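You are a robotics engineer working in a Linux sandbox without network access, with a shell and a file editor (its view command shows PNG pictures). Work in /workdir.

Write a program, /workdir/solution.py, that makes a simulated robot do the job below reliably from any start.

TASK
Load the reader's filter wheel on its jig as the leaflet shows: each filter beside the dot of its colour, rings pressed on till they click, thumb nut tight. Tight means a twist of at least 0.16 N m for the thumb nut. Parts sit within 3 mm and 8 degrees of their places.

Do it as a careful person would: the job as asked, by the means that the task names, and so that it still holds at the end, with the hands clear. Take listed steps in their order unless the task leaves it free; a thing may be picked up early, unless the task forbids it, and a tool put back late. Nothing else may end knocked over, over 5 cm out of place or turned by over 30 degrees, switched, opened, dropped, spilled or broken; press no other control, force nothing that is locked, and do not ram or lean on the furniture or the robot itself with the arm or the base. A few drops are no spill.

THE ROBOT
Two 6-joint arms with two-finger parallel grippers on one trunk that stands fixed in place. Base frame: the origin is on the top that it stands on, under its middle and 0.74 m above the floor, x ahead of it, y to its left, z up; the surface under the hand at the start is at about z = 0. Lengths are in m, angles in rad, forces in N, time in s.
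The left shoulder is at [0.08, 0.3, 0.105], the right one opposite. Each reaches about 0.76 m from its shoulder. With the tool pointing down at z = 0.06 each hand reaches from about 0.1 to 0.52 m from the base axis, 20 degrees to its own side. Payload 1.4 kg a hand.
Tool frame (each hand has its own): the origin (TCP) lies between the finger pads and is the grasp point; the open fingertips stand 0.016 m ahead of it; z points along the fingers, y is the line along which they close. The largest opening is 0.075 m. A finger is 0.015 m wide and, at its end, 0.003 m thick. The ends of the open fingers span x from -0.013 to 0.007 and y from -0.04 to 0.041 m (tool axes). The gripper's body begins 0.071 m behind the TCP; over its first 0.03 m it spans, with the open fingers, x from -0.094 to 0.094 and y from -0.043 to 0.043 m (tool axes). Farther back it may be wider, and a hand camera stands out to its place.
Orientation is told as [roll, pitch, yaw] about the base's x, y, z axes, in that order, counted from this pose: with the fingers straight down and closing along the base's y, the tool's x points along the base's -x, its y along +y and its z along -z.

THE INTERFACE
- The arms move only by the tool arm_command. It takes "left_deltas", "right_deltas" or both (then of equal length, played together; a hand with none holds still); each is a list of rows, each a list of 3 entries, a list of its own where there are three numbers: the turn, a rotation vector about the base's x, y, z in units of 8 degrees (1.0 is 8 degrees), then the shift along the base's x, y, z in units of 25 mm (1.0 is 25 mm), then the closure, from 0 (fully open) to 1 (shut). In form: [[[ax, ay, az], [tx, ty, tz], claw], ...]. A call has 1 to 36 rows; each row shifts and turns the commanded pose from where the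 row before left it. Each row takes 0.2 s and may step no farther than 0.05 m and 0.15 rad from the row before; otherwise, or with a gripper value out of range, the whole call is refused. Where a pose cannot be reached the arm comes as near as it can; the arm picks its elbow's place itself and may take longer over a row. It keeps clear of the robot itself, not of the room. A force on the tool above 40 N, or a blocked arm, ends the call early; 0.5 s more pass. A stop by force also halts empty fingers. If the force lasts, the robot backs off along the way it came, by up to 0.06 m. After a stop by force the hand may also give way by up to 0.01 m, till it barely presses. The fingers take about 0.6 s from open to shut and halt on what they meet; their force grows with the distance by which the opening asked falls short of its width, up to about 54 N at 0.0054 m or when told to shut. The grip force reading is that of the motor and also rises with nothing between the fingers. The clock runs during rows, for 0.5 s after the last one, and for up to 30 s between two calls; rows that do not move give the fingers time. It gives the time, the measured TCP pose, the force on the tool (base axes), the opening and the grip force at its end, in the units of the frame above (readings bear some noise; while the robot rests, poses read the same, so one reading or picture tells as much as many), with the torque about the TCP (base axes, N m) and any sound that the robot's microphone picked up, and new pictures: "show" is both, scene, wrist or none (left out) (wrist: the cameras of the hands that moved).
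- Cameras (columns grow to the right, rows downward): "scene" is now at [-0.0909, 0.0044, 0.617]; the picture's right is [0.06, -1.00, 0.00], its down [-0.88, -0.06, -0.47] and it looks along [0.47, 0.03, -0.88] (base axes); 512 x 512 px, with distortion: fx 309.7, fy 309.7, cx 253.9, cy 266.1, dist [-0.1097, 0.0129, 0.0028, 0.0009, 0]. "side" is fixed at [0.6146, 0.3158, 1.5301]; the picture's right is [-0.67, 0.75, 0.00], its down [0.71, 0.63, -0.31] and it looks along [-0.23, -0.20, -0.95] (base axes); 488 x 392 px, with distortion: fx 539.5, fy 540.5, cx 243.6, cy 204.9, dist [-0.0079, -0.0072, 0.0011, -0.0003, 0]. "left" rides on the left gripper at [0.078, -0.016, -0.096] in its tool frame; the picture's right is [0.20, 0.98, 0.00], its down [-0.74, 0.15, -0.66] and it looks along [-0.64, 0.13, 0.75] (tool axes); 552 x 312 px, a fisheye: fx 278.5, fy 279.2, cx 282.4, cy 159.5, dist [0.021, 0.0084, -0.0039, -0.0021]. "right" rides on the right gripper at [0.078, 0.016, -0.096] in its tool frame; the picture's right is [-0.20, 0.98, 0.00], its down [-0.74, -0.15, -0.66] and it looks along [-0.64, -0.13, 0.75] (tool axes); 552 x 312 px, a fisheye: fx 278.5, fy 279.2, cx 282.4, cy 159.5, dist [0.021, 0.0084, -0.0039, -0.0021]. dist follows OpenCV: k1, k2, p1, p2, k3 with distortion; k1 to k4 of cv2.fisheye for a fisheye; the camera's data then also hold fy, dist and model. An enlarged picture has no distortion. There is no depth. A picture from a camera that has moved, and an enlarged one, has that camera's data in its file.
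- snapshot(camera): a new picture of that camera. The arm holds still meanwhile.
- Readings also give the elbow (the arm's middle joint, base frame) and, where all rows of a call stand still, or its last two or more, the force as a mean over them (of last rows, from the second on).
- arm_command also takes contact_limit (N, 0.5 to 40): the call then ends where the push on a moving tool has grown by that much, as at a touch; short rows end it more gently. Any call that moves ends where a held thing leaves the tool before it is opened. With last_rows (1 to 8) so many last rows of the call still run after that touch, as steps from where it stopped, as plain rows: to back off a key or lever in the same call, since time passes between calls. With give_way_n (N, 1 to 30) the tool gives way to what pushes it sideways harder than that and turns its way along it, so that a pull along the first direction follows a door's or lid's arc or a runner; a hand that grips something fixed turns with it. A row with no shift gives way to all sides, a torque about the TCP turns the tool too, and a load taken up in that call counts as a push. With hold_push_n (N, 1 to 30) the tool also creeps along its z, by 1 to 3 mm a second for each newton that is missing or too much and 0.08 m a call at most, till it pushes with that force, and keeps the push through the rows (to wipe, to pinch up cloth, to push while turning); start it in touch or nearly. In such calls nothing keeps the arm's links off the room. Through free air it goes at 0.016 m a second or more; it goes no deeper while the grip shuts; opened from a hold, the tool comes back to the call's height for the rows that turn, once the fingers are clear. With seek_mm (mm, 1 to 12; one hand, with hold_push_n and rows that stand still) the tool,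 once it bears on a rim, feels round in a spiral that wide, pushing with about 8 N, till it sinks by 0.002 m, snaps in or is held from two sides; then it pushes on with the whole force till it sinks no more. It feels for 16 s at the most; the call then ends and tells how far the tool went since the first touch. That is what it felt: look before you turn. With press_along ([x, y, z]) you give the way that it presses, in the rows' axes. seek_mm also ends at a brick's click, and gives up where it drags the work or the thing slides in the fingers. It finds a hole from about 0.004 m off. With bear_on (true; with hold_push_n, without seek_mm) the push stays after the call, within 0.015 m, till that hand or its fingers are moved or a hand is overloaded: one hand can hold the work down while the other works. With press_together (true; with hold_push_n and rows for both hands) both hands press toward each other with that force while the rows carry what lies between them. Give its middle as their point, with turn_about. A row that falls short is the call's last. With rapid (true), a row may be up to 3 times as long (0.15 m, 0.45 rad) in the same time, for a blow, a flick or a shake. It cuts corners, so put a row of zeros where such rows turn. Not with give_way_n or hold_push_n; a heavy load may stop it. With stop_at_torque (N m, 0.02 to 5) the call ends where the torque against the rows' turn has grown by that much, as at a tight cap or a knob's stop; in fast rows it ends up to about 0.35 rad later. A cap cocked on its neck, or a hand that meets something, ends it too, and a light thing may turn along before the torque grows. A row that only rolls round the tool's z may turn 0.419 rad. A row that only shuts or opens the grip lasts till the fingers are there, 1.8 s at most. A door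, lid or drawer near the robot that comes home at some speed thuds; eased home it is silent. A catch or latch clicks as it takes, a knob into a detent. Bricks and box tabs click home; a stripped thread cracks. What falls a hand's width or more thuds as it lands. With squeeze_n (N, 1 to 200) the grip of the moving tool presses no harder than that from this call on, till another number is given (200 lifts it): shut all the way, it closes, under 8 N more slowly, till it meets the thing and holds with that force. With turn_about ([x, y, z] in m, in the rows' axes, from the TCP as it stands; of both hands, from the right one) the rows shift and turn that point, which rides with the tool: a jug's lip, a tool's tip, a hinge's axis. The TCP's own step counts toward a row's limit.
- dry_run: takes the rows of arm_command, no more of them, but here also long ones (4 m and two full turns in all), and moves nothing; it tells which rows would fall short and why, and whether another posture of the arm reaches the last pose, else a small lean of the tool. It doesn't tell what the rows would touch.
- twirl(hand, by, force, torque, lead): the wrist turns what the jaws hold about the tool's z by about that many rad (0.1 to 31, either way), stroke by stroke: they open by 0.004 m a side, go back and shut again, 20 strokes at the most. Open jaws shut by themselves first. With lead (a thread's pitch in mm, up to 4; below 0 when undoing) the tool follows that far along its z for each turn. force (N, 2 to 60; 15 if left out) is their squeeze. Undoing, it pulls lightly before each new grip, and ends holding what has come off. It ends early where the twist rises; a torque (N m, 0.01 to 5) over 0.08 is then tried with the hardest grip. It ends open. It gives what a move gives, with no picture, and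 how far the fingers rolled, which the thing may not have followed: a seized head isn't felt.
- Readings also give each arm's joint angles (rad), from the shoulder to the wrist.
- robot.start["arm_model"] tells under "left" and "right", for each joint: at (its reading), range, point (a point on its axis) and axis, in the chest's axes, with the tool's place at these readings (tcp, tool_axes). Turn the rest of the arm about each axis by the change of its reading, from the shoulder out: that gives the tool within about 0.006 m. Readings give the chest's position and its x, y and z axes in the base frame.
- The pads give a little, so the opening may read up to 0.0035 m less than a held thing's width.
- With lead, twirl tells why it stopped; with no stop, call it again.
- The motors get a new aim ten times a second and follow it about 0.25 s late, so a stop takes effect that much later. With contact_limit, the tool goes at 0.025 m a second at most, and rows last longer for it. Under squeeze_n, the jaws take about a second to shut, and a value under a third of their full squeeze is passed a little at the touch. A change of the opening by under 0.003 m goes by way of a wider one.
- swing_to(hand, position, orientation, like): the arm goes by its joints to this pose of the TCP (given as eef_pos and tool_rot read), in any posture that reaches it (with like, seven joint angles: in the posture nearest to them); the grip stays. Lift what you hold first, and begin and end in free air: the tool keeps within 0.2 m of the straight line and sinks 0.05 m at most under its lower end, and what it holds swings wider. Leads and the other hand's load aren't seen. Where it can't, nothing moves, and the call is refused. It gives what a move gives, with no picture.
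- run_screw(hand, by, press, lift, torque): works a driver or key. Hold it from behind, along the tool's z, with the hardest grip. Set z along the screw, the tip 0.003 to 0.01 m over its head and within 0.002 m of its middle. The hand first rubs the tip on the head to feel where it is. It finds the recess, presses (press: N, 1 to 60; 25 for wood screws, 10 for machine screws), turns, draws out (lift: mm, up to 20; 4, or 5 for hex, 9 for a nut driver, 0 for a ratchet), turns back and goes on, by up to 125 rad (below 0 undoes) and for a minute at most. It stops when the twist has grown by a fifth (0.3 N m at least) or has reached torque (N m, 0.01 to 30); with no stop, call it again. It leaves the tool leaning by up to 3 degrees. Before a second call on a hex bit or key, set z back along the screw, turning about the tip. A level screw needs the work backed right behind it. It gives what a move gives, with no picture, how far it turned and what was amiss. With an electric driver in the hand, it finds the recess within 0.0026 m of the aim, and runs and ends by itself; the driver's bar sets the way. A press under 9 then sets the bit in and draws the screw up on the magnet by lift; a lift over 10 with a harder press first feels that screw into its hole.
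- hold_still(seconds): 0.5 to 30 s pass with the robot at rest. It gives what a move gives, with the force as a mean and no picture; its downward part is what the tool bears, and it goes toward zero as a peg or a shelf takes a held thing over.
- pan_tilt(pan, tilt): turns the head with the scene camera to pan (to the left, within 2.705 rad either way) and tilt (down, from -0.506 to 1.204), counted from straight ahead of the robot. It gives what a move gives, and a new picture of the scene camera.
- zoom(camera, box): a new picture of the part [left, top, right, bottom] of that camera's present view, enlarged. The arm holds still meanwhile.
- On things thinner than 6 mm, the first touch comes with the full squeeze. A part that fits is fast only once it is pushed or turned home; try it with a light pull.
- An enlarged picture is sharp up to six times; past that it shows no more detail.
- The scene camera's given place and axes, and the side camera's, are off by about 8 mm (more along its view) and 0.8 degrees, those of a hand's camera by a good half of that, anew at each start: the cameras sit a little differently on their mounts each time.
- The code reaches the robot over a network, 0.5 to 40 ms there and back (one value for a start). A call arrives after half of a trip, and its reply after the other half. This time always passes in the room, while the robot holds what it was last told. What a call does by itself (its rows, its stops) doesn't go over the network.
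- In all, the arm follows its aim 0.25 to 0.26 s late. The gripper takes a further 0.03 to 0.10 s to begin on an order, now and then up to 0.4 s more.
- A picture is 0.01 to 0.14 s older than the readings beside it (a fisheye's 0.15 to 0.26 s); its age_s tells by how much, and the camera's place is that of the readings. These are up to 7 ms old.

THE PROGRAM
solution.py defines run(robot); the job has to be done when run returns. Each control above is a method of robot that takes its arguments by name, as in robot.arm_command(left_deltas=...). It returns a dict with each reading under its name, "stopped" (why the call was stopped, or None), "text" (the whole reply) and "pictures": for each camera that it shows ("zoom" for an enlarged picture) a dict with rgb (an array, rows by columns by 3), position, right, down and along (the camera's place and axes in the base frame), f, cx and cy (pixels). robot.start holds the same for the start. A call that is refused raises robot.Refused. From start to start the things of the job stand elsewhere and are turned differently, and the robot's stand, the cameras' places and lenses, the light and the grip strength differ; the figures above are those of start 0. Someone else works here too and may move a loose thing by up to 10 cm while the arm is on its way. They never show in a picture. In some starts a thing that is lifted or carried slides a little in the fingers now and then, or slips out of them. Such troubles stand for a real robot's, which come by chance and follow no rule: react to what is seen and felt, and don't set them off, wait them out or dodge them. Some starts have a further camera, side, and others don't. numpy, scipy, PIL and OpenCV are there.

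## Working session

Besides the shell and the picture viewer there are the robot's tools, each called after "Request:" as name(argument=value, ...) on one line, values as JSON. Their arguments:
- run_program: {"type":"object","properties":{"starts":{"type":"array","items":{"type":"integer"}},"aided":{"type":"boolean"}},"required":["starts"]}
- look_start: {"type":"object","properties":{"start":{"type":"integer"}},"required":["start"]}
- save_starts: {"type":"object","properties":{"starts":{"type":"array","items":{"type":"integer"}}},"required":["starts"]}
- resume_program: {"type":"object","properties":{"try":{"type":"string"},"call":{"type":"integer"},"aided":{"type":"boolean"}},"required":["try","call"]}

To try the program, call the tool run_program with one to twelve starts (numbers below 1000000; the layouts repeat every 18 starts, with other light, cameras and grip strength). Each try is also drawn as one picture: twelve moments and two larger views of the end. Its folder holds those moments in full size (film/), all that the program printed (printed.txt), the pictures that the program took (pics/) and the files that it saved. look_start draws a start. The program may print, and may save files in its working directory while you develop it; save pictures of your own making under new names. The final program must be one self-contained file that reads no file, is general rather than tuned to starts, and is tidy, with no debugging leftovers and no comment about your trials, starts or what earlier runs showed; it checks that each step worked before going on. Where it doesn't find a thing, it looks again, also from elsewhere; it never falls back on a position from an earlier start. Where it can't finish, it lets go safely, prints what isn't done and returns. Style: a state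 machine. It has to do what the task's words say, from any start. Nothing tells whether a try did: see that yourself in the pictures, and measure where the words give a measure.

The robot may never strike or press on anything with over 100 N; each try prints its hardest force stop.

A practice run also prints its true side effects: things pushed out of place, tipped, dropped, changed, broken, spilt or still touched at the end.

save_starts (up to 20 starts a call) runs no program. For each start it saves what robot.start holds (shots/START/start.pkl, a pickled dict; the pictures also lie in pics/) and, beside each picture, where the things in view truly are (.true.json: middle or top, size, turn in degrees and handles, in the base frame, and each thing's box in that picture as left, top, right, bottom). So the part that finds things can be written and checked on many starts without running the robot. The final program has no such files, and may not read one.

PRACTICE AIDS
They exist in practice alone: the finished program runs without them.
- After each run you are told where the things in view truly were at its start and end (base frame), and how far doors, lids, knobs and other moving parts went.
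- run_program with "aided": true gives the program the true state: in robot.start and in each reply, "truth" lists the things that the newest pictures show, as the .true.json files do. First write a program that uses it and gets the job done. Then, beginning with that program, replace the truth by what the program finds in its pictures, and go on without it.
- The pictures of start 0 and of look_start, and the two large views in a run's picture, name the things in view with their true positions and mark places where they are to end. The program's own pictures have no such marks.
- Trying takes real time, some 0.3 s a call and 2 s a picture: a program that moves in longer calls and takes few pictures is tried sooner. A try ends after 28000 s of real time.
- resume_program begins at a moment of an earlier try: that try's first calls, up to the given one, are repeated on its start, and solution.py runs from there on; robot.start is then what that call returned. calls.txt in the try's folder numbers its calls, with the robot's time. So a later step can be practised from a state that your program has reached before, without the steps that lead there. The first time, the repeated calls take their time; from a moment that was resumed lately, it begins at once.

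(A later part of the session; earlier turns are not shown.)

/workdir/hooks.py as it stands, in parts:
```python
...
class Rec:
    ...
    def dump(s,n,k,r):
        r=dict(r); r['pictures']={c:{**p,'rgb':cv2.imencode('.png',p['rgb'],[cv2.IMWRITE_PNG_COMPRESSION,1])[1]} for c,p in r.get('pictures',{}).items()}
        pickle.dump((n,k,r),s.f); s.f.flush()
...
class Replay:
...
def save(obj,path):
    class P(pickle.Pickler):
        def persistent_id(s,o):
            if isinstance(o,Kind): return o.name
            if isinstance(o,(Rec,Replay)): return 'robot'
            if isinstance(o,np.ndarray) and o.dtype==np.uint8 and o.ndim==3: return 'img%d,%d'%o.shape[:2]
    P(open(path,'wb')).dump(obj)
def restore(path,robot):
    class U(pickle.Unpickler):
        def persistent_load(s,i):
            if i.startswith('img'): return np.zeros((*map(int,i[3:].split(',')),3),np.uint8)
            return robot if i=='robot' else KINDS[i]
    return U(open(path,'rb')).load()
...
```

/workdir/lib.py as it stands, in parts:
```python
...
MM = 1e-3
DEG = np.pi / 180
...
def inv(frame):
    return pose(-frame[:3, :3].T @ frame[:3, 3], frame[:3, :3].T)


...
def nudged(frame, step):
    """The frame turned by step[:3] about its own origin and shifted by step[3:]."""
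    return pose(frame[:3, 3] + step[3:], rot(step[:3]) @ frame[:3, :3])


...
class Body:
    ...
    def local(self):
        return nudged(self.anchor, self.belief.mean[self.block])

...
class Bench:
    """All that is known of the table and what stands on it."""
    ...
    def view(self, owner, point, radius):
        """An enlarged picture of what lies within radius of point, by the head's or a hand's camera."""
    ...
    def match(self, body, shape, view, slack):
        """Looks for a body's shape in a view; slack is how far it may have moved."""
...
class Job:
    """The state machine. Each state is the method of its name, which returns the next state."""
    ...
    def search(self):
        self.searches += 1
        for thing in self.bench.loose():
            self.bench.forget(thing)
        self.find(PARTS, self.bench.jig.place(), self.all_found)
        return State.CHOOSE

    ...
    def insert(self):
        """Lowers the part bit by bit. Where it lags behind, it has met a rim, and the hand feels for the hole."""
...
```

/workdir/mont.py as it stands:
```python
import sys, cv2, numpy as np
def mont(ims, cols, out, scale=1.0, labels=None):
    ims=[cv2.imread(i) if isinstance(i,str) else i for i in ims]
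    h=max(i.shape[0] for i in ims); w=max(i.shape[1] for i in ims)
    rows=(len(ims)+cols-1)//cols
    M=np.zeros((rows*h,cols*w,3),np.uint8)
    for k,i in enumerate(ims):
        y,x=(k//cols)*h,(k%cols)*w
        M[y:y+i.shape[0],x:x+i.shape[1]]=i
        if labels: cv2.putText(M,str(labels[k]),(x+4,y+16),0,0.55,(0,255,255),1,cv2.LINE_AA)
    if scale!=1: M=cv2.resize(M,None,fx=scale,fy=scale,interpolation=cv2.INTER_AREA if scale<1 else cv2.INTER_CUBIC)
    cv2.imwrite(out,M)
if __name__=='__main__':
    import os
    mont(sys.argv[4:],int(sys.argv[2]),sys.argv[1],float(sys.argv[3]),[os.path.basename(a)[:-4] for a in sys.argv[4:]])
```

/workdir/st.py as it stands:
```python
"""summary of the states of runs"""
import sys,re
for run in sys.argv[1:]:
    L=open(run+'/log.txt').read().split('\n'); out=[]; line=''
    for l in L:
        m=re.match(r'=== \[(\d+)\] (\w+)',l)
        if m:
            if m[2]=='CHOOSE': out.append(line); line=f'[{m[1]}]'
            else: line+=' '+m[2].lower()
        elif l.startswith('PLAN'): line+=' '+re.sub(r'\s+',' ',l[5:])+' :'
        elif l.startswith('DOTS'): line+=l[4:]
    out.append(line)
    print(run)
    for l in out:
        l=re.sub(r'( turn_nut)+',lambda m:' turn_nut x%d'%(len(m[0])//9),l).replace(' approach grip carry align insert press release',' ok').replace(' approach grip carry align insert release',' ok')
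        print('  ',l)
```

```bash
cd /workdir && python3 st.py runs/030_start*
```

```text
runs/030_start10
    survey
   [46] wheel <- wheel [172.11 -0.3 0.09] right cost 1.09 tilt 0 pick 60 put 140 cpu 1.4 : ok
   [77] read_dots ['red', 'purple', 'blue', 'green', 'yellow', 'orange']
   [81] purple filter at pocket 2 <- purple filter [ 360.32 -416.05 -0.01] right cost 0.52 tilt 0 pick -20 put 20 cpu 12.7 : ok
   [98] orange filter at pocket 6 <- orange filter [ 180.74 -425.99 0. ] right cost 0.76 tilt -4 pick -50 put 40 cpu 11.0 : ok
   [116] red filter at pocket 1 <- red filter [ 273.67 -309.5 -0.01] right cost 0.82 tilt 0 pick -10 put 30 cpu 7.4 : ok
   [135] green filter at pocket 4 <- green filter [ 289.96 -535.11 -0.01] right cost 1.01 tilt 0 pick 0 put 30 cpu 3.5 : ok
   [162] yellow filter at pocket 5 <- yellow filter [ 141.85 -529.76 -0.05] right cost 2.47 tilt -4 pick -90 put 40 cpu 3.0 : ok
   [189] blue filter at pocket 3 <- blue filter [ 140.57 -310.16 -0. ] right cost 2.94 tilt -32 pick -70 put -70 cpu 1.7 : approach grip recover search
   [205] blue filter at pocket 3 <- blue filter [ 139.68 -309.14 -0.01] right cost 3.31 tilt -20 pick -60 put -60 cpu 5.7 : ok
   [224] ring at pocket 4 <- ring [ 418.26 -437.82 -0.01] right cost 0.54 tilt 0 pick -20 put 30 cpu 8.1 : ok
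   [247] ring at pocket 1 <- ring [ 357.13 -343.64 -0.01] right cost 0.60 tilt 0 pick -10 put 30 cpu 7.8 : ok
   [266] ring at pocket 6 <- ring [ 262.56 -395.65 -0.01] right cost 0.63 tilt 0 pick -30 put 50 cpu 4.7 : ok
   [287] ring at pocket 2 <- ring [ 340.23 -253.15 0.02] right cost 0.72 tilt 0 pick 10 put 10 cpu 4.4 : ok
   [306] ring at pocket 3 <- ring [ 422.69 -359.17 -0.03] right cost 0.84 tilt 4 pick 0 put 60 cpu 2.6 : ok
   [325] ring at pocket 5 <- ring [ 526.59 -401.79 -0.01] right cost 1.21 tilt 8 pick -60 put 0 cpu 1.7 : ok
   [343] cover <- cover [403.83 148.97 0.14] right cost 1.02 tilt 24 pick 50 put 30 cpu 1.8 : ok
   [368] nut <- nut [324.31 -26.68 -0. ] right cost 0.67 tilt 0 pick 50 put 60 cpu 1.4 : approach grip carry align start_nut turn_nut x13 finish
runs/030_start17
    survey
   [46] wheel <- wheel [164.38 109.9 0.08] right cost 0.73 tilt 8 pick 80 put 30 cpu 1.5 : approach grip carry align set_down
   [84] wheel <- wheel [220.28 80.46 0. ] right cost 0.65 tilt 4 pick 70 put 30 cpu 1.9 : ok
   [117] read_dots ['red', 'purple', 'blue', 'green', 'yellow', 'orange']
   [121] blue filter at pocket 3 <- blue filter [ 232.79 -245.46 -0.01] right cost 0.56 tilt 0 pick 10 put 20 cpu 10.3 : ok
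   [139] green filter at pocket 4 <- green filter [ 273.74 -373.44 -0.01] right cost 0.59 tilt 4 pick -20 put 30 cpu 8.0 : ok
   [158] red filter at pocket 1 <- red filter [ 143.28 -200.33 -0.01] right cost 0.64 tilt 0 pick 20 put 30 cpu 6.1 : ok
   [177] purple filter at pocket 2 <- purple filter [ 196.25 -330.17 0.01] right cost 0.85 tilt 0 pick -50 put 20 cpu 5.6 : approach
   [179] purple filter at pocket 2 <- purple filter [ 193.34 -327.66 0.02] right cost 0.68 tilt 0 pick -50 put 20 cpu 5.3 : ok
   [200] yellow filter at pocket 5 <- yellow filter [ 154.38 -524.66 -0.04] right cost 2.68 tilt 20 pick -70 put 40 cpu 3.2 : ok
   [221] orange filter at pocket 6 <- orange filter [ 146.77 -307.4 -0.11] right cost 2.81 tilt -26 pick -60 put 130 cpu 1.2 : ok
   [243] ring at pocket 5 <- ring [ 349.8 -402.51 0.01] right cost 0.58 tilt 0 pick -20 put 40 cpu 9.4 : ok
   [264] ring at pocket 3 <- ring [ 346.8 -338.22 -0. ] right cost 0.60 tilt 0 pick -10 put 20 cpu 7.1 : approach recover search
   [278] ring at pocket 3 <- ring [ 397.09 -362.16 -0.01] right cost 0.59 tilt 0 pick -10 put 20 cpu 7.1 : ok
   [301] ring at pocket 1 <- ring [ 419.3 -276.94 0.01] right cost 0.67 tilt 4 pick 0 put 30 cpu 5.8 : ok
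   [321] ring at pocket 6 <- ring [ 441.36 -425.19 -0.01] right cost 0.68 tilt 0 pick -30 put 50 cpu 5.0 : ok
   [342] ring at pocket 2 <- ring [ 231.01 -160.39 -0.01] right cost 0.77 tilt 0 pick 10 put 10 cpu 2.6 : ok
   [367] ring at pocket 4 <- ring [ 512.17 -496.55 -0.01] right cost 1.07 tilt 12 pick -20 put 30 cpu 1.2 : ok
   [386] cover <- cover [383.33 182.21 0.12] left cost 1.01 tilt 20 pick -20 put -60 cpu 1.7 : ok
   [413] nut <- nut [409.93 10.25 -0.01] right cost 0.88 tilt 8 pick 40 put 60 cpu 1.2 : approach grip carry align start_nut turn_nut x13 finish
runs/030_start3
    survey
   [26] wheel <- wheel [254.46 204.09 -0. ] left cost 1.06 tilt 16 pick -10 put -70 cpu 1.4 : approach grip carry align insert align insert release
   [72] read_dots ['red', 'purple', 'blue', 'green', 'yellow', 'orange']
   [75] red filter at pocket 1 <- red filter [212.92 -31.72 -0.01] right cost 0.69 tilt 8 pick 60 put 50 cpu 10.1 : ok
   [101] purple filter at pocket 2 <- purple filter [ 323.6 -203.79 -0.01] right cost 0.77 tilt 12 pick 20 put 40 cpu 9.1 : approach grip carry align set_down
   [129] orange filter at pocket 6 <- orange filter [ 295.86 -310.18 -0.01] right cost 0.77 tilt 12 pick 0 put 50 cpu 6.9 : approach grip carry align set_down
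   [157] orange filter at pocket 6 <- orange filter [239.24 -38.62 0. ] left cost 0.63 tilt 4 pick -60 put -40 cpu 6.0 : ok
   [177] purple filter at pocket 2 <- purple filter [ 299.66 -139.39 0. ] right cost 0.78 tilt 12 pick 30 put 40 cpu 7.3 : ok
   [197] blue filter at pocket 3 <- blue filter [ 229.35 -108.83 0.08] left cost 0.85 tilt 16 pick -70 put -40 cpu 4.8 : ok
   [217] yellow filter at pocket 5 <- yellow filter [ 245.43 -176.2 -0.01] left cost 0.90 tilt 16 pick -70 put -30 cpu 2.8 : ok
   [244] green filter at pocket 4 <- green filter [ 261.49 -382.67 0.01] right cost 2.79 tilt -32 pick 80 put -70 cpu 2.0 : ok
   [266] ring at pocket 1 <- ring [ 408.55 -246.47 -0.01] right cost 0.73 tilt 8 pick 10 put 50 cpu 10.3 : ok
   [286] ring at pocket 6 <- ring [ 419.7 -328.43 0.01] right cost 0.84 tilt 12 pick 0 put 50 cpu 6.4 : ok
   [311] ring at pocket 5 <- ring [ 506.02 -235.85 -0. ] right cost 0.95 tilt 20 pick 10 put 50 cpu 5.5 : ok
   [340] ring at pocket 3 <- ring [ 558.21 -333.16 -0.01] right cost 0.95 tilt 16 pick 0 put 20 cpu 4.2 : ok
   [361] ring at pocket 2 <- ring [ 471.93 -106.99 -0.01] right cost 0.98 tilt 12 pick 20 put 10 cpu 3.2 : ok
   [382] ring at pocket 4 <- ring [365.8 -95.95 0. ] left cost 1.10 tilt 16 pick -80 put -50 cpu 1.7 : ok
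   [403] cover <- cover [397.51 406.94 0.07] left cost 0.79 tilt 12 pick 20 put -40 cpu 1.3 : ok
   [422] nut <- nut [482.62 113.16 -0.02] left cost 1.28 tilt 20 pick -20 put 20 cpu 1.1 : approach grip carry align start_nut turn_nut x13 finish
runs/030_start4
    survey
   [26] wheel <- wheel [207.49 226.19 0.07] right cost 1.16 tilt 24 pick 60 put 60 cpu 1.4 : approach grip recover search
   [48] wheel <- wheel [206.66 224.77 0.09] right cost 1.16 tilt 24 pick 70 put 70 cpu 1.4 : ok
   [80] read_dots ['red', 'purple', 'blue', 'green', 'yellow', 'orange']
   [84] red filter at pocket 1 <- red filter [ 264.86 -151.09 -0.01] right cost 0.72 tilt 8 pick 40 put 50 cpu 9.4 : ok
   [108] purple filter at pocket 2 <- purple filter [ 321.12 -232.81 -0.01] right cost 0.79 tilt 12 pick 10 put 40 cpu 8.8 : ok
   [129] blue filter at pocket 3 <- blue filter [184.75 -37.95 -0.01] left cost 0.84 tilt 16 pick -70 put -40 cpu 6.0 : approach grip carry align set_down
   [160] blue filter at pocket 3 <- blue filter [239.29 58.27 0. ] left cost 0.85 tilt 16 pick -50 put -40 cpu 5.8 : ok
   [187] yellow filter at pocket 5 <- yellow filter [ 214.61 -281. -0.02] right cost 1.09 tilt 20 pick -30 put 50 cpu 4.8 : approach recover search
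   [205] yellow filter at pocket 5 <- yellow filter [ 184.95 -225.78 -0.01] left cost 1.04 tilt 24 pick -80 put -30 cpu 4.6 : approach grip carry align set_down
   [234] yellow filter at pocket 5 <- yellow filter [320.57 179.84 0. ] left cost 0.62 tilt 4 pick -20 put -30 cpu 4.8 : approach grip carry align set_down
   [262] yellow filter at pocket 5 <- yellow filter [319.09 179.43 0. ] left cost 0.63 tilt 4 pick -20 put -30 cpu 5.1 : approach grip carry align insert align set_down
   [308] yellow filter at pocket 5 <- yellow filter [319.11 176.95 0. ] left cost 0.62 tilt 4 pick -30 put -30 cpu 4.6 : ok recover search
   [379] orange filter at pocket 6 <- orange filter [ 128.52 -206.41 0.01] right cost 1.77 tilt -14 pick 0 put 160 cpu 2.8 : approach recover search
   [422] orange filter at pocket 6 <- orange filter [ 108.51 -201.09 -0.01] left cost 1.47 tilt 36 pick -110 put -40 cpu 1.9 : approach
   [424] finish
```

```bash
cd /workdir && cat > lg.py <<'E'
"""the log of a run between two call numbers, shortened"""
import sys,re
run,a,b=sys.argv[1],int(sys.argv[2]),int(sys.argv[3]); n=0
if not run.startswith('runs'): run='runs/'+run.replace('_','_start')
for l in open(run+'/log.txt'):
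    m=re.search(r'\[(\d+)\]',l)
    if m: n=int(m[1])
    if a<=n<=b and not l.startswith(('   ->','FOUND')):
        l=re.sub(r'\s+',' ',l.strip()).replace('[ ','[').replace(' ]',']')
        l=re.sub(r' rest \[.*','',l); l=re.sub(r"\{'stopped in.*",'',l).replace(' {} ',' ').replace('; the commanded pose is now the measured one','')
        l=re.sub(r'(\.\d)\d+',r'\1',l) if 'share' not in l else re.sub(r'(share \d\.\d\d.*? at )(.*)',lambda m:m[1]+re.sub(r'(\.\d)\d+',r'\1',m[2]),l)
        print(l[:260])
E
python3 lg.py 030_4 136 187
```

```text
[136] match filter share 0.69 n 111 at [188.1 -40.3 -1.1] d [-0.5 0.0 2.6] [-0.9 -1.3 -1.1]
=== [136] GRIP blue filter at pocket 3
[137] t=279.4 left rows 6 at [186.4 -34.1 26.4] yaw -70 lean 16.2 open 38.2 F [0.2 2.6 -1.] M [0.0, 0.0, -0.0]
[138] t=280.5 left rows 2 at [186.0 -34.4 26.1] yaw -70 lean 16.1 open 23.0 F [0.5 1.1 -0.1] M [0.0, 0.0, -0.0]
[139] t=282.3 left rows 6 at [185.2 -36.0 52.8] yaw -70 lean 16.1 open 23.0 F [1. -1.7 -0.9] M [0.0, -0.0, 0.0]
[140] match filter share 0.83 n 94 at [186.6 -39.6 26.5] d [-2.7 -0.4 0.2] [-0.3 1.1 -0.1]
=== [140] CARRY blue filter at pocket 3
[141] t=288.9 left rows 28 at [431.5 -5.2 73.5] yaw -40 lean 14.6 open 23.0 F [3.3 -2.2 0.2] M [0.0, 0.0, -0.0]
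=== [141] ALIGN blue filter at pocket 3
[142] match filter share 0.99 n 108 at [435.2 -6.7 46.5] d [-1.4 -1.0 0.2] [0.2 -0.1 -0.3]
[142] match wheel share 0.14 n 31 at [392.4 29.9 15.5] d [-0.7 -0.1 0.8] [2.3 10.0 1.1]
[142] match wheel share 0.20 n 43 at [394.4 35.1 13.2] d [0.7 -1.4 0.8] [4.3 15.2 -1.1]
OFF False [0.0 -0.0 29.6] lean 0.3 held [3.4 0.0 26.6]
[143] t=292.1 left rows 9 at [433.9 -6. 56.5] yaw -40 lean 14.9 open 23.0 F [-1.6 1.9 -0.9] M [0.0, 0.0, 0.0]
[144] match filter share 0.97 n 105 at [436.4 -7.9 30.1] d [-1.0 -0.8 0.1] [-0.3 0.2 0.1]
[144] match wheel share 0.14 n 26 at [390.1 22.0 14.0] d [0.0 0.0 0.3] [0.0 2.1 -0.3]
[144] match wheel share 0.14 n 34 at [392.8 14.4 17.9] d [-1.2 0.6 2.0] [2.6 -5.4 3.6]
OFF False [1.8 -1.6 12.6] lean 0.1 held [3.4 0.0 26.6]
[145] t=295.2 left rows 7 at [431.6 -4.2 54.1] yaw -40 lean 14.7 open 23.0 F [3.3 -3.3 1.3] M [0.0, 0.0, -0.0]
[146] match filter share 0.98 n 102 at [433.8 -5.9 27.8] d [-1.1 -0.6 0.2] [-0.5 0.3 0.3]
[146] match wheel share 0.14 n 29 at [392.7 23.7 13.7] d [-0.7 -0.0 -0.1] [2.6 3.8 -0.5]
[146] match wheel share 0.18 n 38 at [389.3 23.8 16.] d [0.1 -0.2 1.0] [-0.8 3.9 1.6]
OFF False [-0.5 0.2 10.2] lean 0.2 held [3.4 0.0 26.6]
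[147] t=297.8 left rows 7 at [432.0 -3.9 54.7] yaw -40 lean 14.5 open 23.0 F [2.5 -2.7 1.4] M [0.0, 0.0, 0.0]
[148] match filter share 0.97 n 104 at [434.3 -5.6 28.3] d [-1.0 -0.7 0.1] [-0.4 0.2 0.2]
[148] match wheel share 0.16 n 32 at [393.0 23.4 13.5] d [-0.2 -0.4 -1.1] [2.9 3.5 -0.8]
[148] match wheel share 0.16 n 35 at [397.4 23.2 11.9] d [0.2 0.0 -0.5] [7.3 3.3 -2.4]
OFF False [-0.1 0.5 10.8] lean 0.4 held [3.4 0.0 26.6]
[149] t=300.6 left rows 7 at [433.2 -5.1 56.6] yaw -40 lean 15.2 open 23.0 F [-2.4 1.9 -0.7] M [-0.0, -0.0, 0.0]
[150] match filter share 0.97 n 105 at [435.8 -7.0 30.2] d [-1.0 -0.8 0.1] [-0.3 0.2 0.1]
[150] match wheel share 0.16 n 35 at [394.6 24.5 14.7] d [-0.8 0.1 0.1] [4.5 4.6 0.3]
[150] match wheel share 0.14 n 29 at [388.6 23.1 15.7] d [0.1 -0.3 1.5] [-1.4 3.2 1.4]
OFF False [1.2 -0.7 12.7] lean 0.3 held [3.4 0.0 26.6]
[151] t=303.1 left rows 7 at [433.1 -5.6 55.6] yaw -40 lean 15.1 open 23.0 F [-2.6 2.3 -0.6] M [0.0, 0.0, -0.0]
[152] match filter share 0.98 n 105 at [435.6 -7.5 29.2] d [-1.0 -0.8 0.1] [-0.3 0.2 0.1]
[152] match wheel share 0.17 n 34 at [393.8 23.0 13.3] d [-0.8 0.5 -0.6] [3.7 3.1 -0.9]
[152] match wheel share 0.17 n 34 at [388.4 23.0 15.9] d [-0.3 -0.2 1.3] [-1.7 3.1 1.5]
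OFF False [1.1 -1.2 11.7] lean 0.3 held [3.4 0.0 26.6]
[153] t=305.8 left rows 7 at [432.8 -5.5 55.4] yaw -40 lean 14.8 open 23.0 F [-0.5 0.6 0.] M [0.0, -0.0, 0.0]
[154] match filter share 0.98 n 107 at [435.2 -7.5 28.9] d [-1.0 -0.8 0.1] [-0.3 0.2 0.1]
[154] match wheel share 0.16 n 33 at [391.3 21.6 14.6] d [-0.3 -0.4 0.1] [1.2 1.7 0.2]
[154] match wheel share 0.16 n 33 at [395.8 22.9 12.7] d [0.4 0.8 -1.2] [5.6 3.0 -1.6]
OFF False [0.6 -1.2 11.5] lean 0.2 held [3.4 0.0 26.6]
OFFSET [0.6 -1.2 11.5]
=== [154] SET_DOWN blue filter at pocket 3
[155] t=312.7 left rows 27 at [237.4 61.6 54.7] yaw -50 lean 14.9 open 23.0 F [0.4 0.2 -0.7] M [0.0, 0.0, -0.0]
[156] match filter share 0.88 n 100 at [239.8 59.3 28.3] d [-1.2 -0.7 0.0] [-0.0 0.1 0.1]
[157] t=314.5 left rows 5 at [237.1 60.6 33.2] yaw -50 lean 15.0 open 23.0 F [-0.1 -0.1 1.] M [0.0, 0.0, 0.0]
[158] t=316.0 left rows 5 at [236.8 61.4 25.0] yaw -50 lean 15.0 open 23.0 F [0.1 0.3 0.5] M [-0.0, -0.0, 0.0]
[159] t=317.2 left rows 2 at [236.7 60.8 25.1] yaw -50 lean 15.0 open 38.0 F [-0.8 0.8 -0.2] M [0.0, -0.0, 0.0]
[160] t=319.0 left rows 6 at [237.6 59.0 52.9] yaw -50 lean 14.8 open 38.0 F [0.1 -0.1 -1.3] M [0.0, 0.0, 0.0]
=== [160] CHOOSE
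PLAN blue filter at pocket 3 <- blue filter [239.2 58.2 0.] left cost 0.8 tilt 16 pick -50 put -40 cpu 5.8
=== [160] APPROACH blue filter at pocket 3
[161] t=327.5 left rows 11 at [223.2 76.0 96.5] yaw -50 lean 15.8 open 38.0 F [1.5 -1.6 0.9] M [-0.0, -0.0, 0.0]
[162] match filter share 0.80 n 130 at [242.2 54.3 -3.2] d [-1.1 -0.6 0.3] [2.9 -3.9 -3.2]
[162] match filter share 0.80 n 131 at [242.0 54.8 -0.6] d [-0.7 -0.5 -0.1] [0.2 -0.2 -0.5]
[163] t=330.6 left rows 11 at [239.3 57.4 54.1] yaw -50 lean 16.0 open 38.0 F [1.3 -1.2 1.] M [0.0, 0.0, 0.0]
[164] match filter share 0.68 n 110 at [239.7 58. 0.6] d [-1.0 -0.6 -0.0] [-2.1 2.9 0.6]
=== [164] GRIP blue filter at pocket 3
[165] t=332.7 left rows 6 at [238.5 60.4 27.0] yaw -50 lean 16.0 open 38.0 F [-0.9 -0.6 0.5] M [0.0, 0.0, 0.0]
[166] t=333.9 left rows 2 at [237.7 59.8 26.1] yaw -50 lean 16.0 open 23.0 F [1. -0.8 -0.4] M [-0.0, 0.0, -0.0]
[167] t=335.6 left rows 6 at [237.0 58.3 53.3] yaw -50 lean 15.9 open 23.0 F [1.4 -0.7 -1.2] M [-0.0, 0.0, -0.0]
[168] match filter share 0.82 n 92 at [239.4 55.6 27.4] d [-1.1 -0.8 0.0] [-0.1 0.4 0.2]
=== [168] CARRY blue filter at pocket 3
[169] t=342.9 left rows 31 at [431.8 -5.4 73.1] yaw -40 lean 15.4 open 23.0 F [-2.3 2. -0.9] M [0.0, -0.0, -0.0]
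=== [169] ALIGN blue filter at pocket 3
[170] match filter share 0.99 n 108 at [435.7 -7.0 46.6] d [-0.6 -0.6 0.0] [0.3 -0.2 -0.4]
[170] match wheel share 0.13 n 29 at [390.2 20.3 14.2] d [-0.2 0.1 -0.1] [0.1 0.3 -0.0]
[170] match wheel share 0.14 n 29 at [395.3 24.7 10.8] d [0.2 0.2 -0.8] [5.2 4.7 -3.5]
OFF False [0.4 -0.3 29.7] lean 0.0 held [3.5 0.1 26.0]
[171] t=346.1 left rows 9 at [433.1 -4.4 55.2] yaw -40 lean 15.4 open 23.0 F [-0.5 2.2 -1.3] M [0.0, -0.0, 0.0]
[172] match filter share 0.98 n 106 at [435.6 -6.3 29.2] d [-0.4 -0.4 0.0] [-0.2 0.1 0.0]
[172] match wheel share 0.13 n 27 at [389.8 20.5 14.1] d [0.2 0.1 -0.1] [-0.2 0.5 -0.2]
[172] match wheel share 0.18 n 34 at [394.8 24.6 10.6] d [0.7 0.7 -0.6] [4.7 4.6 -3.6]
OFF False [1.0 -0.0 11.8] lean 0.0 held [3.5 0.1 26.0]
[173] t=349.1 left rows 7 at [432.8 -4.9 55.5] yaw -40 lean 15.4 open 23.0 F [-0.5 1.1 0.3] M [-0.0, -0.0, 0.0]
[174] match filter share 0.99 n 108 at [435.4 -6.8 29.5] d [-0.5 -0.4 0.0] [-0.2 0.1 0.0]
[174] match wheel share 0.12 n 30 at [392.8 17.2 18.9] d [-0.4 -0.4 -1.1] [2.7 -2.7 4.5]
[174] match wheel share 0.13 n 31 at [394.4 16.1 17.3] d [-0.6 -0.6 -1.8] [4.2 -3.8 2.9]
OFF False [0.7 -0.5 12.2] lean 0.1 held [3.5 0.1 26.0]
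[175] t=351.9 left rows 7 at [431.8 -5.3 54.0] yaw -40 lean 15.4 open 23.0 F [-0.2 0. -0.6] M [0.0, 0.0, -0.0]
[176] match filter share 0.99 n 107 at [434.3 -7.2 28.1] d [-0.2 -0.5 -0.0] [-0.3 0.2 0.1]
[176] match wheel share 0.14 n 31 at [392.5 16.9 18.2] d [-0.6 -0.4 0.0] [2.4 -3.0 3.9]
[176] match wheel share 0.18 n 35 at [395.0 24.3 10.4] d [0.7 0.9 -0.8] [4.8 4.3 -3.8]
OFF False [-0.3 -1.0 10.6] lean 0.3 held [3.5 0.1 26.0]
[177] t=354.8 left rows 7 at [432.1 -5.2 53.4] yaw -40 lean 15.2 open 23.0 F [0.9 -0.4 0.6] M [0.0, 0.0, -0.0]
[178] match filter share 0.97 n 103 at [434.5 -7.1 27.4] d [-0.3 -0.5 -0.0] [-0.2 0.1 0.1]
[178] match wheel share 0.12 n 25 at [389.6 20.1 14.1] d [-0.0 0.1 0.4] [-0.5 0.1 -0.2]
[178] match wheel share 0.16 n 30 at [394.7 24.6 11.5] d [0.8 0.7 -1.4] [4.5 4.6 -2.7]
OFF False [-0.1 -0.9 10.0] lean 0.3 held [3.5 0.1 26.0]
[179] t=357.8 left rows 7 at [431.9 -5.3 55.2] yaw -40 lean 15.5 open 23.0 F [-2.1 2.4 -0.3] M [-0.0, 0.0, -0.0]
[180] match filter share 0.99 n 107 at [434.6 -7.3 29.2] d [-0.4 -0.5 0.] [-0.2 0.1 0.0]
[180] match wheel share 0.14 n 34 at [391.1 15.8 19.2] d [-0.5 -0.5 -0.5] [0.9 -4.1 4.9]
[180] match wheel share 0.13 n 31 at [392.9 17.2 18.1] d [0.4 -0.1 -1.2] [2.8 -2.7 3.8]
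OFF False [-0.1 -0.9 11.8] lean 0.1 held [3.5 0.1 26.0]
[181] t=361.1 left rows 7 at [432.8 -4.5 54.7] yaw -40 lean 15.4 open 23.0 F [2.8 -2. 0.4] M [0.0, 0.0, -0.0]
[182] match filter share 0.99 n 107 at [435.4 -6.4 28.7] d [-0.3 -0.5 -0.0] [-0.2 0.1 0.0]
[182] match wheel share 0.12 n 29 at [390.3 16.7 21.5] d [-0.3 -0.8 -0.1] [0.1 -3.2 7.2]
[182] match wheel share 0.15 n 29 at [394.8 25.2 11.9] d [1.2 0.1 -1.0] [4.7 5.2 -2.4]
OFF False [0.7 -0.1 11.3] lean 0.1 held [3.5 0.1 26.0]
OFFSET [0.7 -0.1 11.3]
=== [182] INSERT blue filter at pocket 3
[183] t=363.7 left rows 6 at [431.9 -4. 46.1] yaw -40 lean 15.4 open 23.0 F [3.1 -3.6 6.8] M [0.1, 0.1, -0.0]
[184] match filter share 0.96 n 72 at [434.5 -5.8 20.1] d [-0.5 -0.3 0.1] [-0.2 0.1 0.0]
[184] match wheel share 0.16 n 30 at [393.6 25.6 11.2] d [0.1 0.0 -0.2] [3.5 5.6 -3.0]
[184] match wheel share 0.18 n 34 at [393.7 26.0 11.4] d [0.3 0.8 0.4] [3.6 6.0 -2.9]
OFF False [-0.1 0.4 2.7] lean 0.1 held [3.5 0.1 26.0]
OFFSET [-0.1 0.4 2.7]
=== [184] RELEASE blue filter at pocket 3
[185] t=365.4 left rows 2 at [431.4 -4.9 43.6] yaw -40 lean 15.4 open 31.2 F [0.7 -0.4 2.1] M [0.0, 0.0, 0.0]
[186] t=367.2 left rows 6 at [431.2 -8.2 73.9] yaw -40 lean 15.7 open 31.2 F [-2.7 4. -1.9] M [-0.0, 0.0, -0.0]
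[187] match wheel share 0.18 n 34 at [388.7 17.5 13.8] d [-0.1 0.2 0.2] [-1.3 -2.4 -0.5]
[187] match wheel share 0.16 n 34 at [388.2 19.7 14.9] d [-0.0 0.2 -1.0] [-1.9 -0.2 0.5]
[187] match filter share 0.95 n 127 at [434.7 -7.2 19.6] d [6.8 -2.7 0.8] [-0.2 -0.7 2.3]
OFFSET [0.3 -0.0 1.0]
=== [187] CHOOSE
PLAN yellow filter at pocket 5 <- yellow filter [214.6 -281. -0.0] right cost 1.0 tilt 20 pick -30 put 50 cpu 4.8
=== [187] APPROACH yellow filter at pocket 5
```

```bash
cd /workdir && python3 mont.py tmp/a.png 2 1.1 runs/030_start4/ov/{0125,0136,0142,0187}.jpg 2>&1 || ls runs/030_start4/ov | head -70; python3 lg.py 030_4 129 136
```

```text
[ WARN:0@0.011] global loadsave.cpp:275 findDecoder imread_('runs/030_start4/ov/0125.jpg'): can't open/read file: check file path/integrity
Traceback (most recent call last):
  File "/workdir/mont.py", line 15, in <module>
    mont(sys.argv[4:],int(sys.argv[2]),sys.argv[1],float(sys.argv[3]),[os.path.basename(a)[:-4] for a in sys.argv[4:]])
    ~~~~^^^^^^^^^^^^^^^^^^^^^^^^^^^^^^^^^^^^^^^^^^^^^^^^^^^^^^^^^^^^^^^^^^^^^^^^^^^^^^^^^^^^^^^^^^^^^^^^^^^^^^^^^^^^^^^
  File "/workdir/mont.py", line 4, in mont
    h=max(i.shape[0] for i in ims); w=max(i.shape[1] for i in ims)
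  File "/workdir/mont.py", line 4, in <genexpr>
    h=max(i.shape[0] for i in ims); w=max(i.shape[1] for i in ims)
          ^^^^^^^
AttributeError: 'NoneType' object has no attribute 'shape'
0004.jpg
0006.jpg
0011.jpg
0016.jpg
0018.jpg
0019.jpg
0020.jpg
0022.jpg
0023.jpg
0025.jpg
0026.jpg
0029.jpg
0031.jpg
0033.jpg
0041.jpg
0043.jpg
0044.jpg
0045.jpg
0046.jpg
0048.jpg
0051.jpg
0053.jpg
0055.jpg
0059.jpg
0061.jpg
0063.jpg
0065.jpg
0067.jpg
0069.jpg
0071.jpg
0073.jpg
0077.jpg
0080.jpg
0084.jpg
0087.jpg
0089.jpg
0093.jpg
0095.jpg
0097.jpg
0099.jpg
0101.jpg
0103.jpg
0105.jpg
0108.jpg
0110.jpg
0112.jpg
0116.jpg
0118.jpg
0120.jpg
0122.jpg
0124.jpg
0126.jpg
0129.jpg
0134.jpg
0136.jpg
0140.jpg
0142.jpg
0144.jpg
0146.jpg
0148.jpg
0150.jpg
0152.jpg
0154.jpg
0156.jpg
0162.jpg
0164.jpg
0168.jpg
0170.jpg
0172.jpg
0174.jpg
[129] match wheel share 0.66 n 178 at [389.8 20.6 14.3] d [-0.0 0.0 0.0] [-0.4 0.4 -0.0]
[129] match filter share 0.88 n 113 at [389.5 -31.9 17.4] d [0.2 -0.7 0.0] [-0.2 -0.1 0.0]
OFFSET [-0.0 -0.0 -0.0]
=== [129] CHOOSE
PLAN blue filter at pocket 3 <- blue filter [184.7 -37.9 -0.0] left cost 0.8 tilt 16 pick -70 put -40 cpu 6.0
=== [129] APPROACH blue filter at pocket 3
[131] t=262.1 right rows 42 at [-5.2 -665.4 209.5] yaw -100 lean 30.1 open 31.4 F [-0.3 0.5 -0.7] M [0.0, 0.0, -0.0]
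[133] t=273.9 left rows 53 at [175.7 -15.3 94.8] yaw -70 lean 15.8 open 38.2 F [1.3 -1.4 -0.1] M [-0.0, 0.0, 0.0]
[134] match filter share 0.98 n 115 at [165.8 -85.6 17.4] d [-7.5 -3.2 19.9] [-18.9 -47.6 17.4]
[134] match filter share 0.98 n 115 at [188.2 -40.1 -3.4] d [1.0 -3.0 -22.1] [3.6 -1.9 -3.4]
[134] match filter share 0.91 n 107 at [187.4 -39.3 -2.5] d [0.0 -0.5 0.] [3.7 -20.3 -2.5]
[135] t=277.3 left rows 12 at [186.3 -35.0 54.0] yaw -70 lean 15.8 open 38.2 F [0.1 0.9 0.] M [-0.0, 0.0, -0.0]
[136] match filter share 0.69 n 111 at [188.1 -40.3 -1.1] d [-0.5 0.0 2.6] [-0.9 -1.3 -1.1]
=== [136] GRIP blue filter at pocket 3
```

```bash
cd /workdir && python3 mont.py tmp/a.png 2 1.1 runs/030_start4/ov/{0129,0134,0142,0187}.jpg && echo ok
```

```text
ok
```

View /workdir/tmp/a.png

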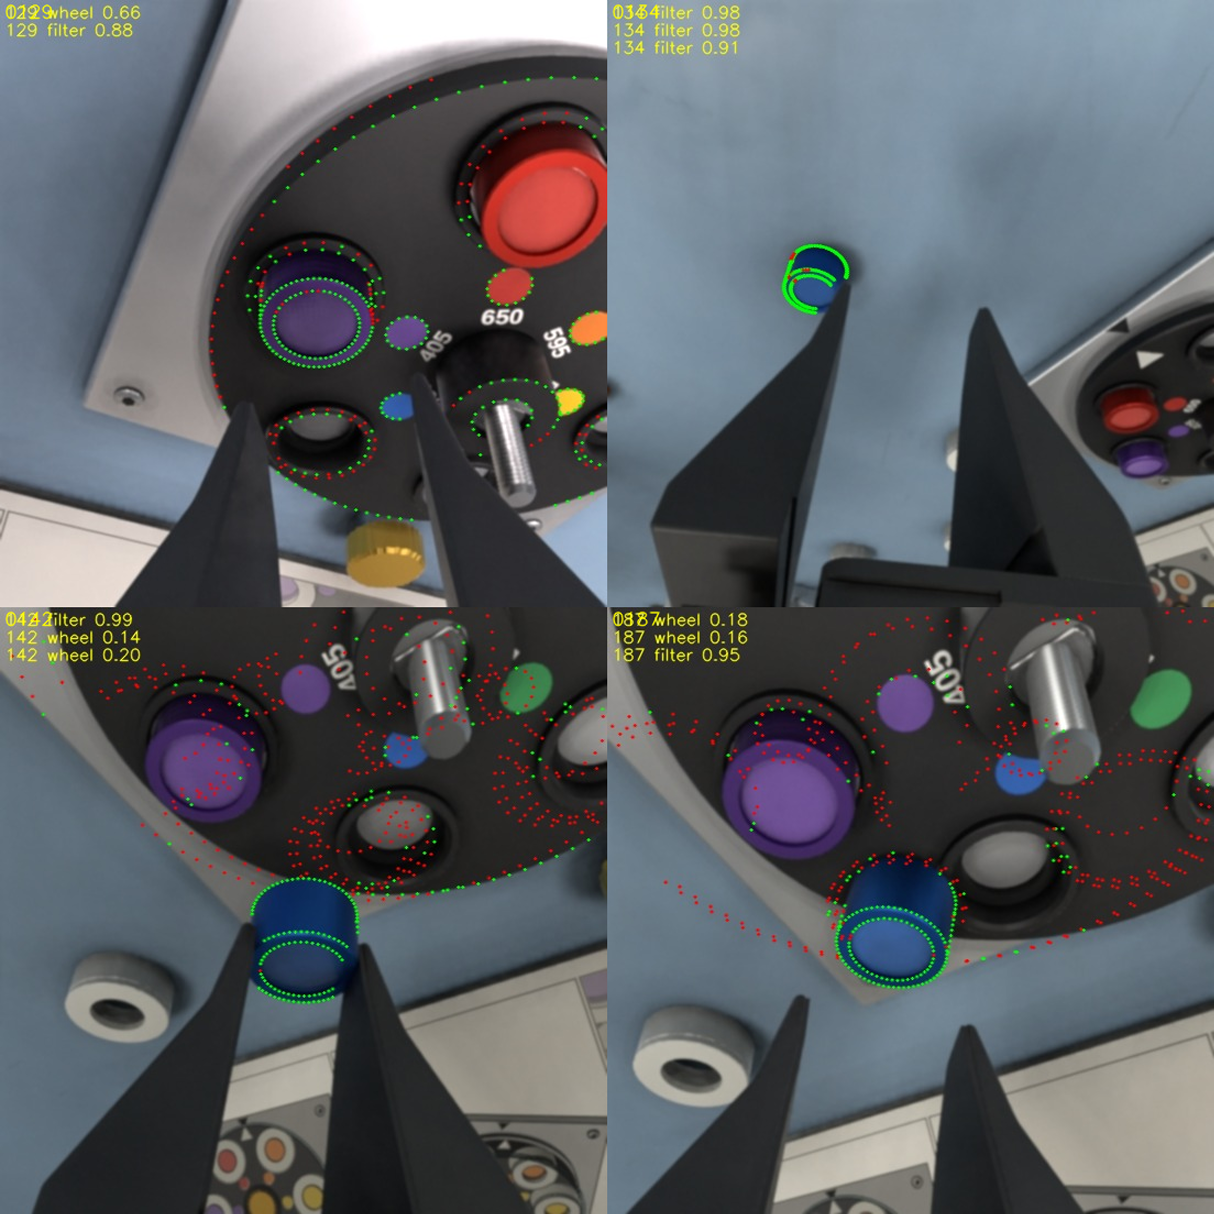

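```bash
cd /workdir && cat > tmp/q.py <<'E'
import sys; sys.path.insert(0,'/workdir')
from hooks import *
import glob
np.set_printoptions(precision=1)
U=np.r_[[DEG]*12,[MM]*3]
def last(run): return sorted(glob.glob(run+'/ck*.pkl'),key=lambda f:int(f.split('ck')[-1][:-4]))[-1]
for run in ['runs/026_start0']+sorted(glob.glob('runs/030_start*')):
    j=restore(last(run),None); b=j.bench
    for a in b.arms:
        m=b.belief.mean; s=np.sqrt(b.belief.cov.diagonal())
        print(run[-7:],a.side[0],m[a.block]/U,'cam',m[a.camera.block]/U[-6:])
    print('      sd',s[a.block]/U,s[a.camera.block]/U[-6:],'head',m[b.head.camera.block]/U[-6:])
for n in (129,160,187,205,308):
    j=restore(f'runs/030_start4/ck{n}.pkl',None); b=j.bench; a=b.arms[0];m=b.belief.mean; s=np.sqrt(b.belief.cov.diagonal())
    print(n,m[a.block]/U,m[a.camera.block]/U[-6:],'\n   sd',s[a.block]/U,s[a.camera.block]/U[-6:])
E
python3 tmp/q.py; python3 lg.py 030_4 0 7
```

```text
_start0 l [ 0.3  0.1 -0.   2.9  1.1 -2.4  0.2 -0.1  0.2  0.  -0.1 -0.3 12.2 -0.4 -0.8] cam [-0.1 -0.   0.1  3.6 -4.  -1.7]
_start0 r [-0.2  0.   0.1 -1.7 -0.4  0.1  0.3 -0.   1.1  0.7 -0.1 -0.6 -4.3 -2.1  1. ] cam [ 0.7  0.2 -0.  -4.3 -0.8  5.4]
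      sd [0.1 0.5 0.6 0.2 0.2 0.2 0.2 0.6 0.8 1.2 0.1 0.2 1.4 1.  1.1] [0.1 0.1 0.1 0.3 0.4 0.2] head [ 0.1 -0.1  0.2  6.1 -5.3  7. ]
start10 l [0. 0. 0. 0. 0. 0. 0. 0. 0. 0. 0. 0. 0. 0. 0.] cam [-0.1  0.3 -0.3  5.2 -4.   0.6]
start10 r [-0.3  0.3  0.4  5.2  0.6 -2.   0.4 -0.1  1.8  0.3 -0.1 -1.1 24.  -1.1 -2.6] cam [-0.4 -0.4  0.2  3.5  3.1 -2.8]
      sd [0.2 0.3 0.3 0.2 0.1 0.2 0.1 0.4 0.6 1.2 0.1 0.1 1.  1.3 0.8] [0.1 0.1 0.1 0.2 0.3 0.2] head [  0.2   0.6   0.3 -10.2  -2.7   4.5]
start17 l [-0.3 -1.1 -0.2  1.6  1.  -4.5  0.6  0.4  0.   0.   0.1 -0.1  2.  -4.  -0.5] cam [-0.3 -0.3 -0.4 -8.3 -4.4  1.4]
start17 r [ 0.3 -0.4 -0.2  2.8  0.6  2.6  0.6  0.4  1.6  0.2  0.  -0.7 13.7 -0.7 -1.8] cam [ 0.1 -0.4 -0.1  3.7  0.2 -0.5]
      sd [0.2 0.3 0.3 0.2 0.1 0.2 0.2 0.4 0.7 1.2 0.1 0.1 1.  1.1 0.9] [0.1 0.1 0.1 0.2 0.4 0.2] head [ 0.3 -0.2  0.5 -3.4 -4.9 -1.4]
_start3 l [ 0.7 -1.2  0.2  0.1  2.1  1.5  0.7  0.3  0.5 -0.  -0.  -0.5  3.7 -1.4 -0.8] cam [-0.4 -0.3 -0.1  1.5 -2.5  0.7]
_start3 r [-0.  -0.1 -1.1 -0.6  0.8  1.1  0.3  0.5  1.   0.4 -0.3 -0.3 -5.3 -2.2 -0.7] cam [ 0.3 -0.1  0.1 -0.9  5.4 -0.1]
      sd [0.1 0.6 0.5 0.3 0.1 0.2 0.2 0.5 0.8 1.1 0.1 0.2 1.4 1.1 1.2] [0.1 0.1 0.1 0.3 0.4 0.2] head [ 0.1 -0.5  0.3  2.7 -5.1 -2.9]
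_start4 l [-5.5  0.4 -0.9  7.5 -2.3  0.5  0.3  0.1  1.1 -0.1  0.4 -0.3  8.8  4.5 -5.1] cam [-0.2  0.4 -0.6  5.4 -3.3 -5.1]
_start4 r [-0.5  0.2 -0.6 -0.8 -1.   2.1  0.4  0.6  0.6  0.4 -0.  -0.7 -0.2 -4.3  0.7] cam [ 0.3 -0.  -0.3  1.9  1.7 -0.3]
      sd [0.1 0.5 0.7 0.4 0.2 0.2 0.2 0.7 1.  1.2 0.2 0.2 1.3 0.9 1.5] [0.1 0.2 0.1 0.3 0.4 0.3] head [-0.3 -0.6  0.4 -0.9 -7.9 -2.2]
129 [0. 0. 0. 0. 0. 0. 0. 0. 0. 0. 0. 0. 0. 0. 0.] [-0.3  0.1 -0.6  5.8 -3.3 -4.8] 
   sd [1.8 1.8 1.8 1.8 1.8 1.8 1.2 1.2 1.2 1.2 0.3 0.3 4.  4.  4. ] [0.2 0.2 0.2 0.4 0.5 0.4]
160 [-6.   0.2  2.   3.4 -2.  -0.1 -0.   1.   0.4 -0.  -0.1  0.1  4.9  1.8  3. ] [-0.2  0.2 -0.6  5.6 -3.2 -5. ] 
   sd [0.7 1.2 1.2 0.9 0.7 0.8 0.8 1.  1.2 1.2 0.3 0.3 3.7 3.4 3.5] [0.2 0.2 0.2 0.4 0.5 0.4]
187 [-6.5  0.9 -0.2  5.8 -2.3  0.2  0.3  0.6  0.6 -0.  -0.1  0.1  3.7  2.4 -0.8] [-0.3  0.3 -0.6  5.5 -3.3 -5. ] 
   sd [0.5 1.1 1.1 0.7 0.5 0.7 0.5 1.  1.2 1.2 0.3 0.3 2.5 3.  2.9] [0.2 0.2 0.2 0.4 0.5 0.4]
205 [-6.4  1.  -0.2  5.8 -2.3  0.2  0.3  0.6  0.6 -0.  -0.1  0.1  3.9  2.3 -0.8] [-0.3  0.3 -0.6  5.5 -3.3 -5. ] 
   sd [0.5 1.1 1.1 0.7 0.5 0.7 0.5 1.  1.2 1.2 0.3 0.3 2.5 3.  2.9] [0.2 0.2 0.2 0.4 0.5 0.4]
308 [-5.8  0.6 -1.3  7.  -2.1  0.6  0.3  0.9  1.1 -0.   0.3 -0.2  7.1  3.1 -2.9] [-0.2  0.4 -0.6  5.3 -3.3 -5.2] 
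   sd [0.4 0.9 0.9 0.5 0.3 0.5 0.3 0.9 1.1 1.2 0.2 0.2 2.1 2.3 2.3] [0.2 0.2 0.2 0.4 0.5 0.4]
=== [0] SURVEY
[4] match fingers share 0.93 n 84 at [405.6 300.0 105.8] d [-0.2 -0.1 -0.5] [6.1 2.0 -4.6]
[5] t=13.1 left rows 31 at [-3.9 664.9 211.2] yaw 100 lean 30.0 open 75.0 F [-0.1 -1.9 -1.] M [-0.0, -0.0, 0.0]
[6] match fingers share 0.92 n 83 at [399.9 -299.4 130.4] d [0.4 0.1 -0.3] [1.7 -1.6 -0.4]
[7] t=20.1 right rows 31 at [-3.2 -663.9 209.7] yaw -100 lean 29.9 open 74.8 F [-0.8 -2.8 1.7] M [0.0, 0.0, 0.0]
```

```bash
cd /workdir && cat >> hooks.py <<'E'
MEAS=[]
_learn=Bench.learn
def learn(s,body,view,match,slack,only_news=False):
    arm=view.camera.parent
    if isinstance(body,Thing) and isinstance(arm,Arm) and not isinstance(body.parent,Arm):
        MEAS.append(dict(n=Rec.count,side=arm.side,joints=arm.joints,reading=arm.reading,name=body.name,loose=body.parent is None,rel=inv(view.pose)@nudged(match.pose,match.rest),
                    noise=match.noise.copy(),at=match.pose,mount=view.camera.local(),opening=arm.opening))
    return _learn(s,body,view,match,slack,only_news)
Bench.learn=learn
E
cat > dev.py <<'E'
import sys
sys.path.insert(0,'/workdir')
from hooks import *
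def run(robot):
    job=Job(Rec(robot))
    try: job.run()
    finally: save(job,'job.pkl'); pickle.dump(MEAS,open('meas.pkl','wb'))
E
cat > tmp/rp.py <<'E'
import sys; sys.path.insert(0,'/workdir')
import hooks
from hooks import *
hooks.DRAW=False; hooks.LOG=open('/dev/null','w')
for run in sys.argv[1:]:
    MEAS.clear(); job=Job(Replay(run))
    try: job.run()
    except Done as e: print(run,'ended',e)
    save(job,run+'/job.pkl'); pickle.dump(MEAS,open(run+'/meas.pkl','wb')); print(run,len(MEAS))
E
time (python3 tmp/rp.py runs/030_start{10,4} & python3 tmp/rp.py runs/030_start{17,3}; wait)
```

```text
The filter wheel is loaded.
runs/030_start10 178
Not done: green filter at pocket 4, yellow filter at pocket 5, orange filter at pocket 6, ring at pocket 1, ring at pocket 2, ring at pocket 3, ring at pocket 4, ring at pocket 5, ring at pocket 6, cover, nut
runs/030_start4 72
The filter wheel is loaded.
runs/030_start17 193
The filter wheel is loaded.
runs/030_start3 195
real	5m27.601s
user	10m26.569s
sys	0m2.093s
```

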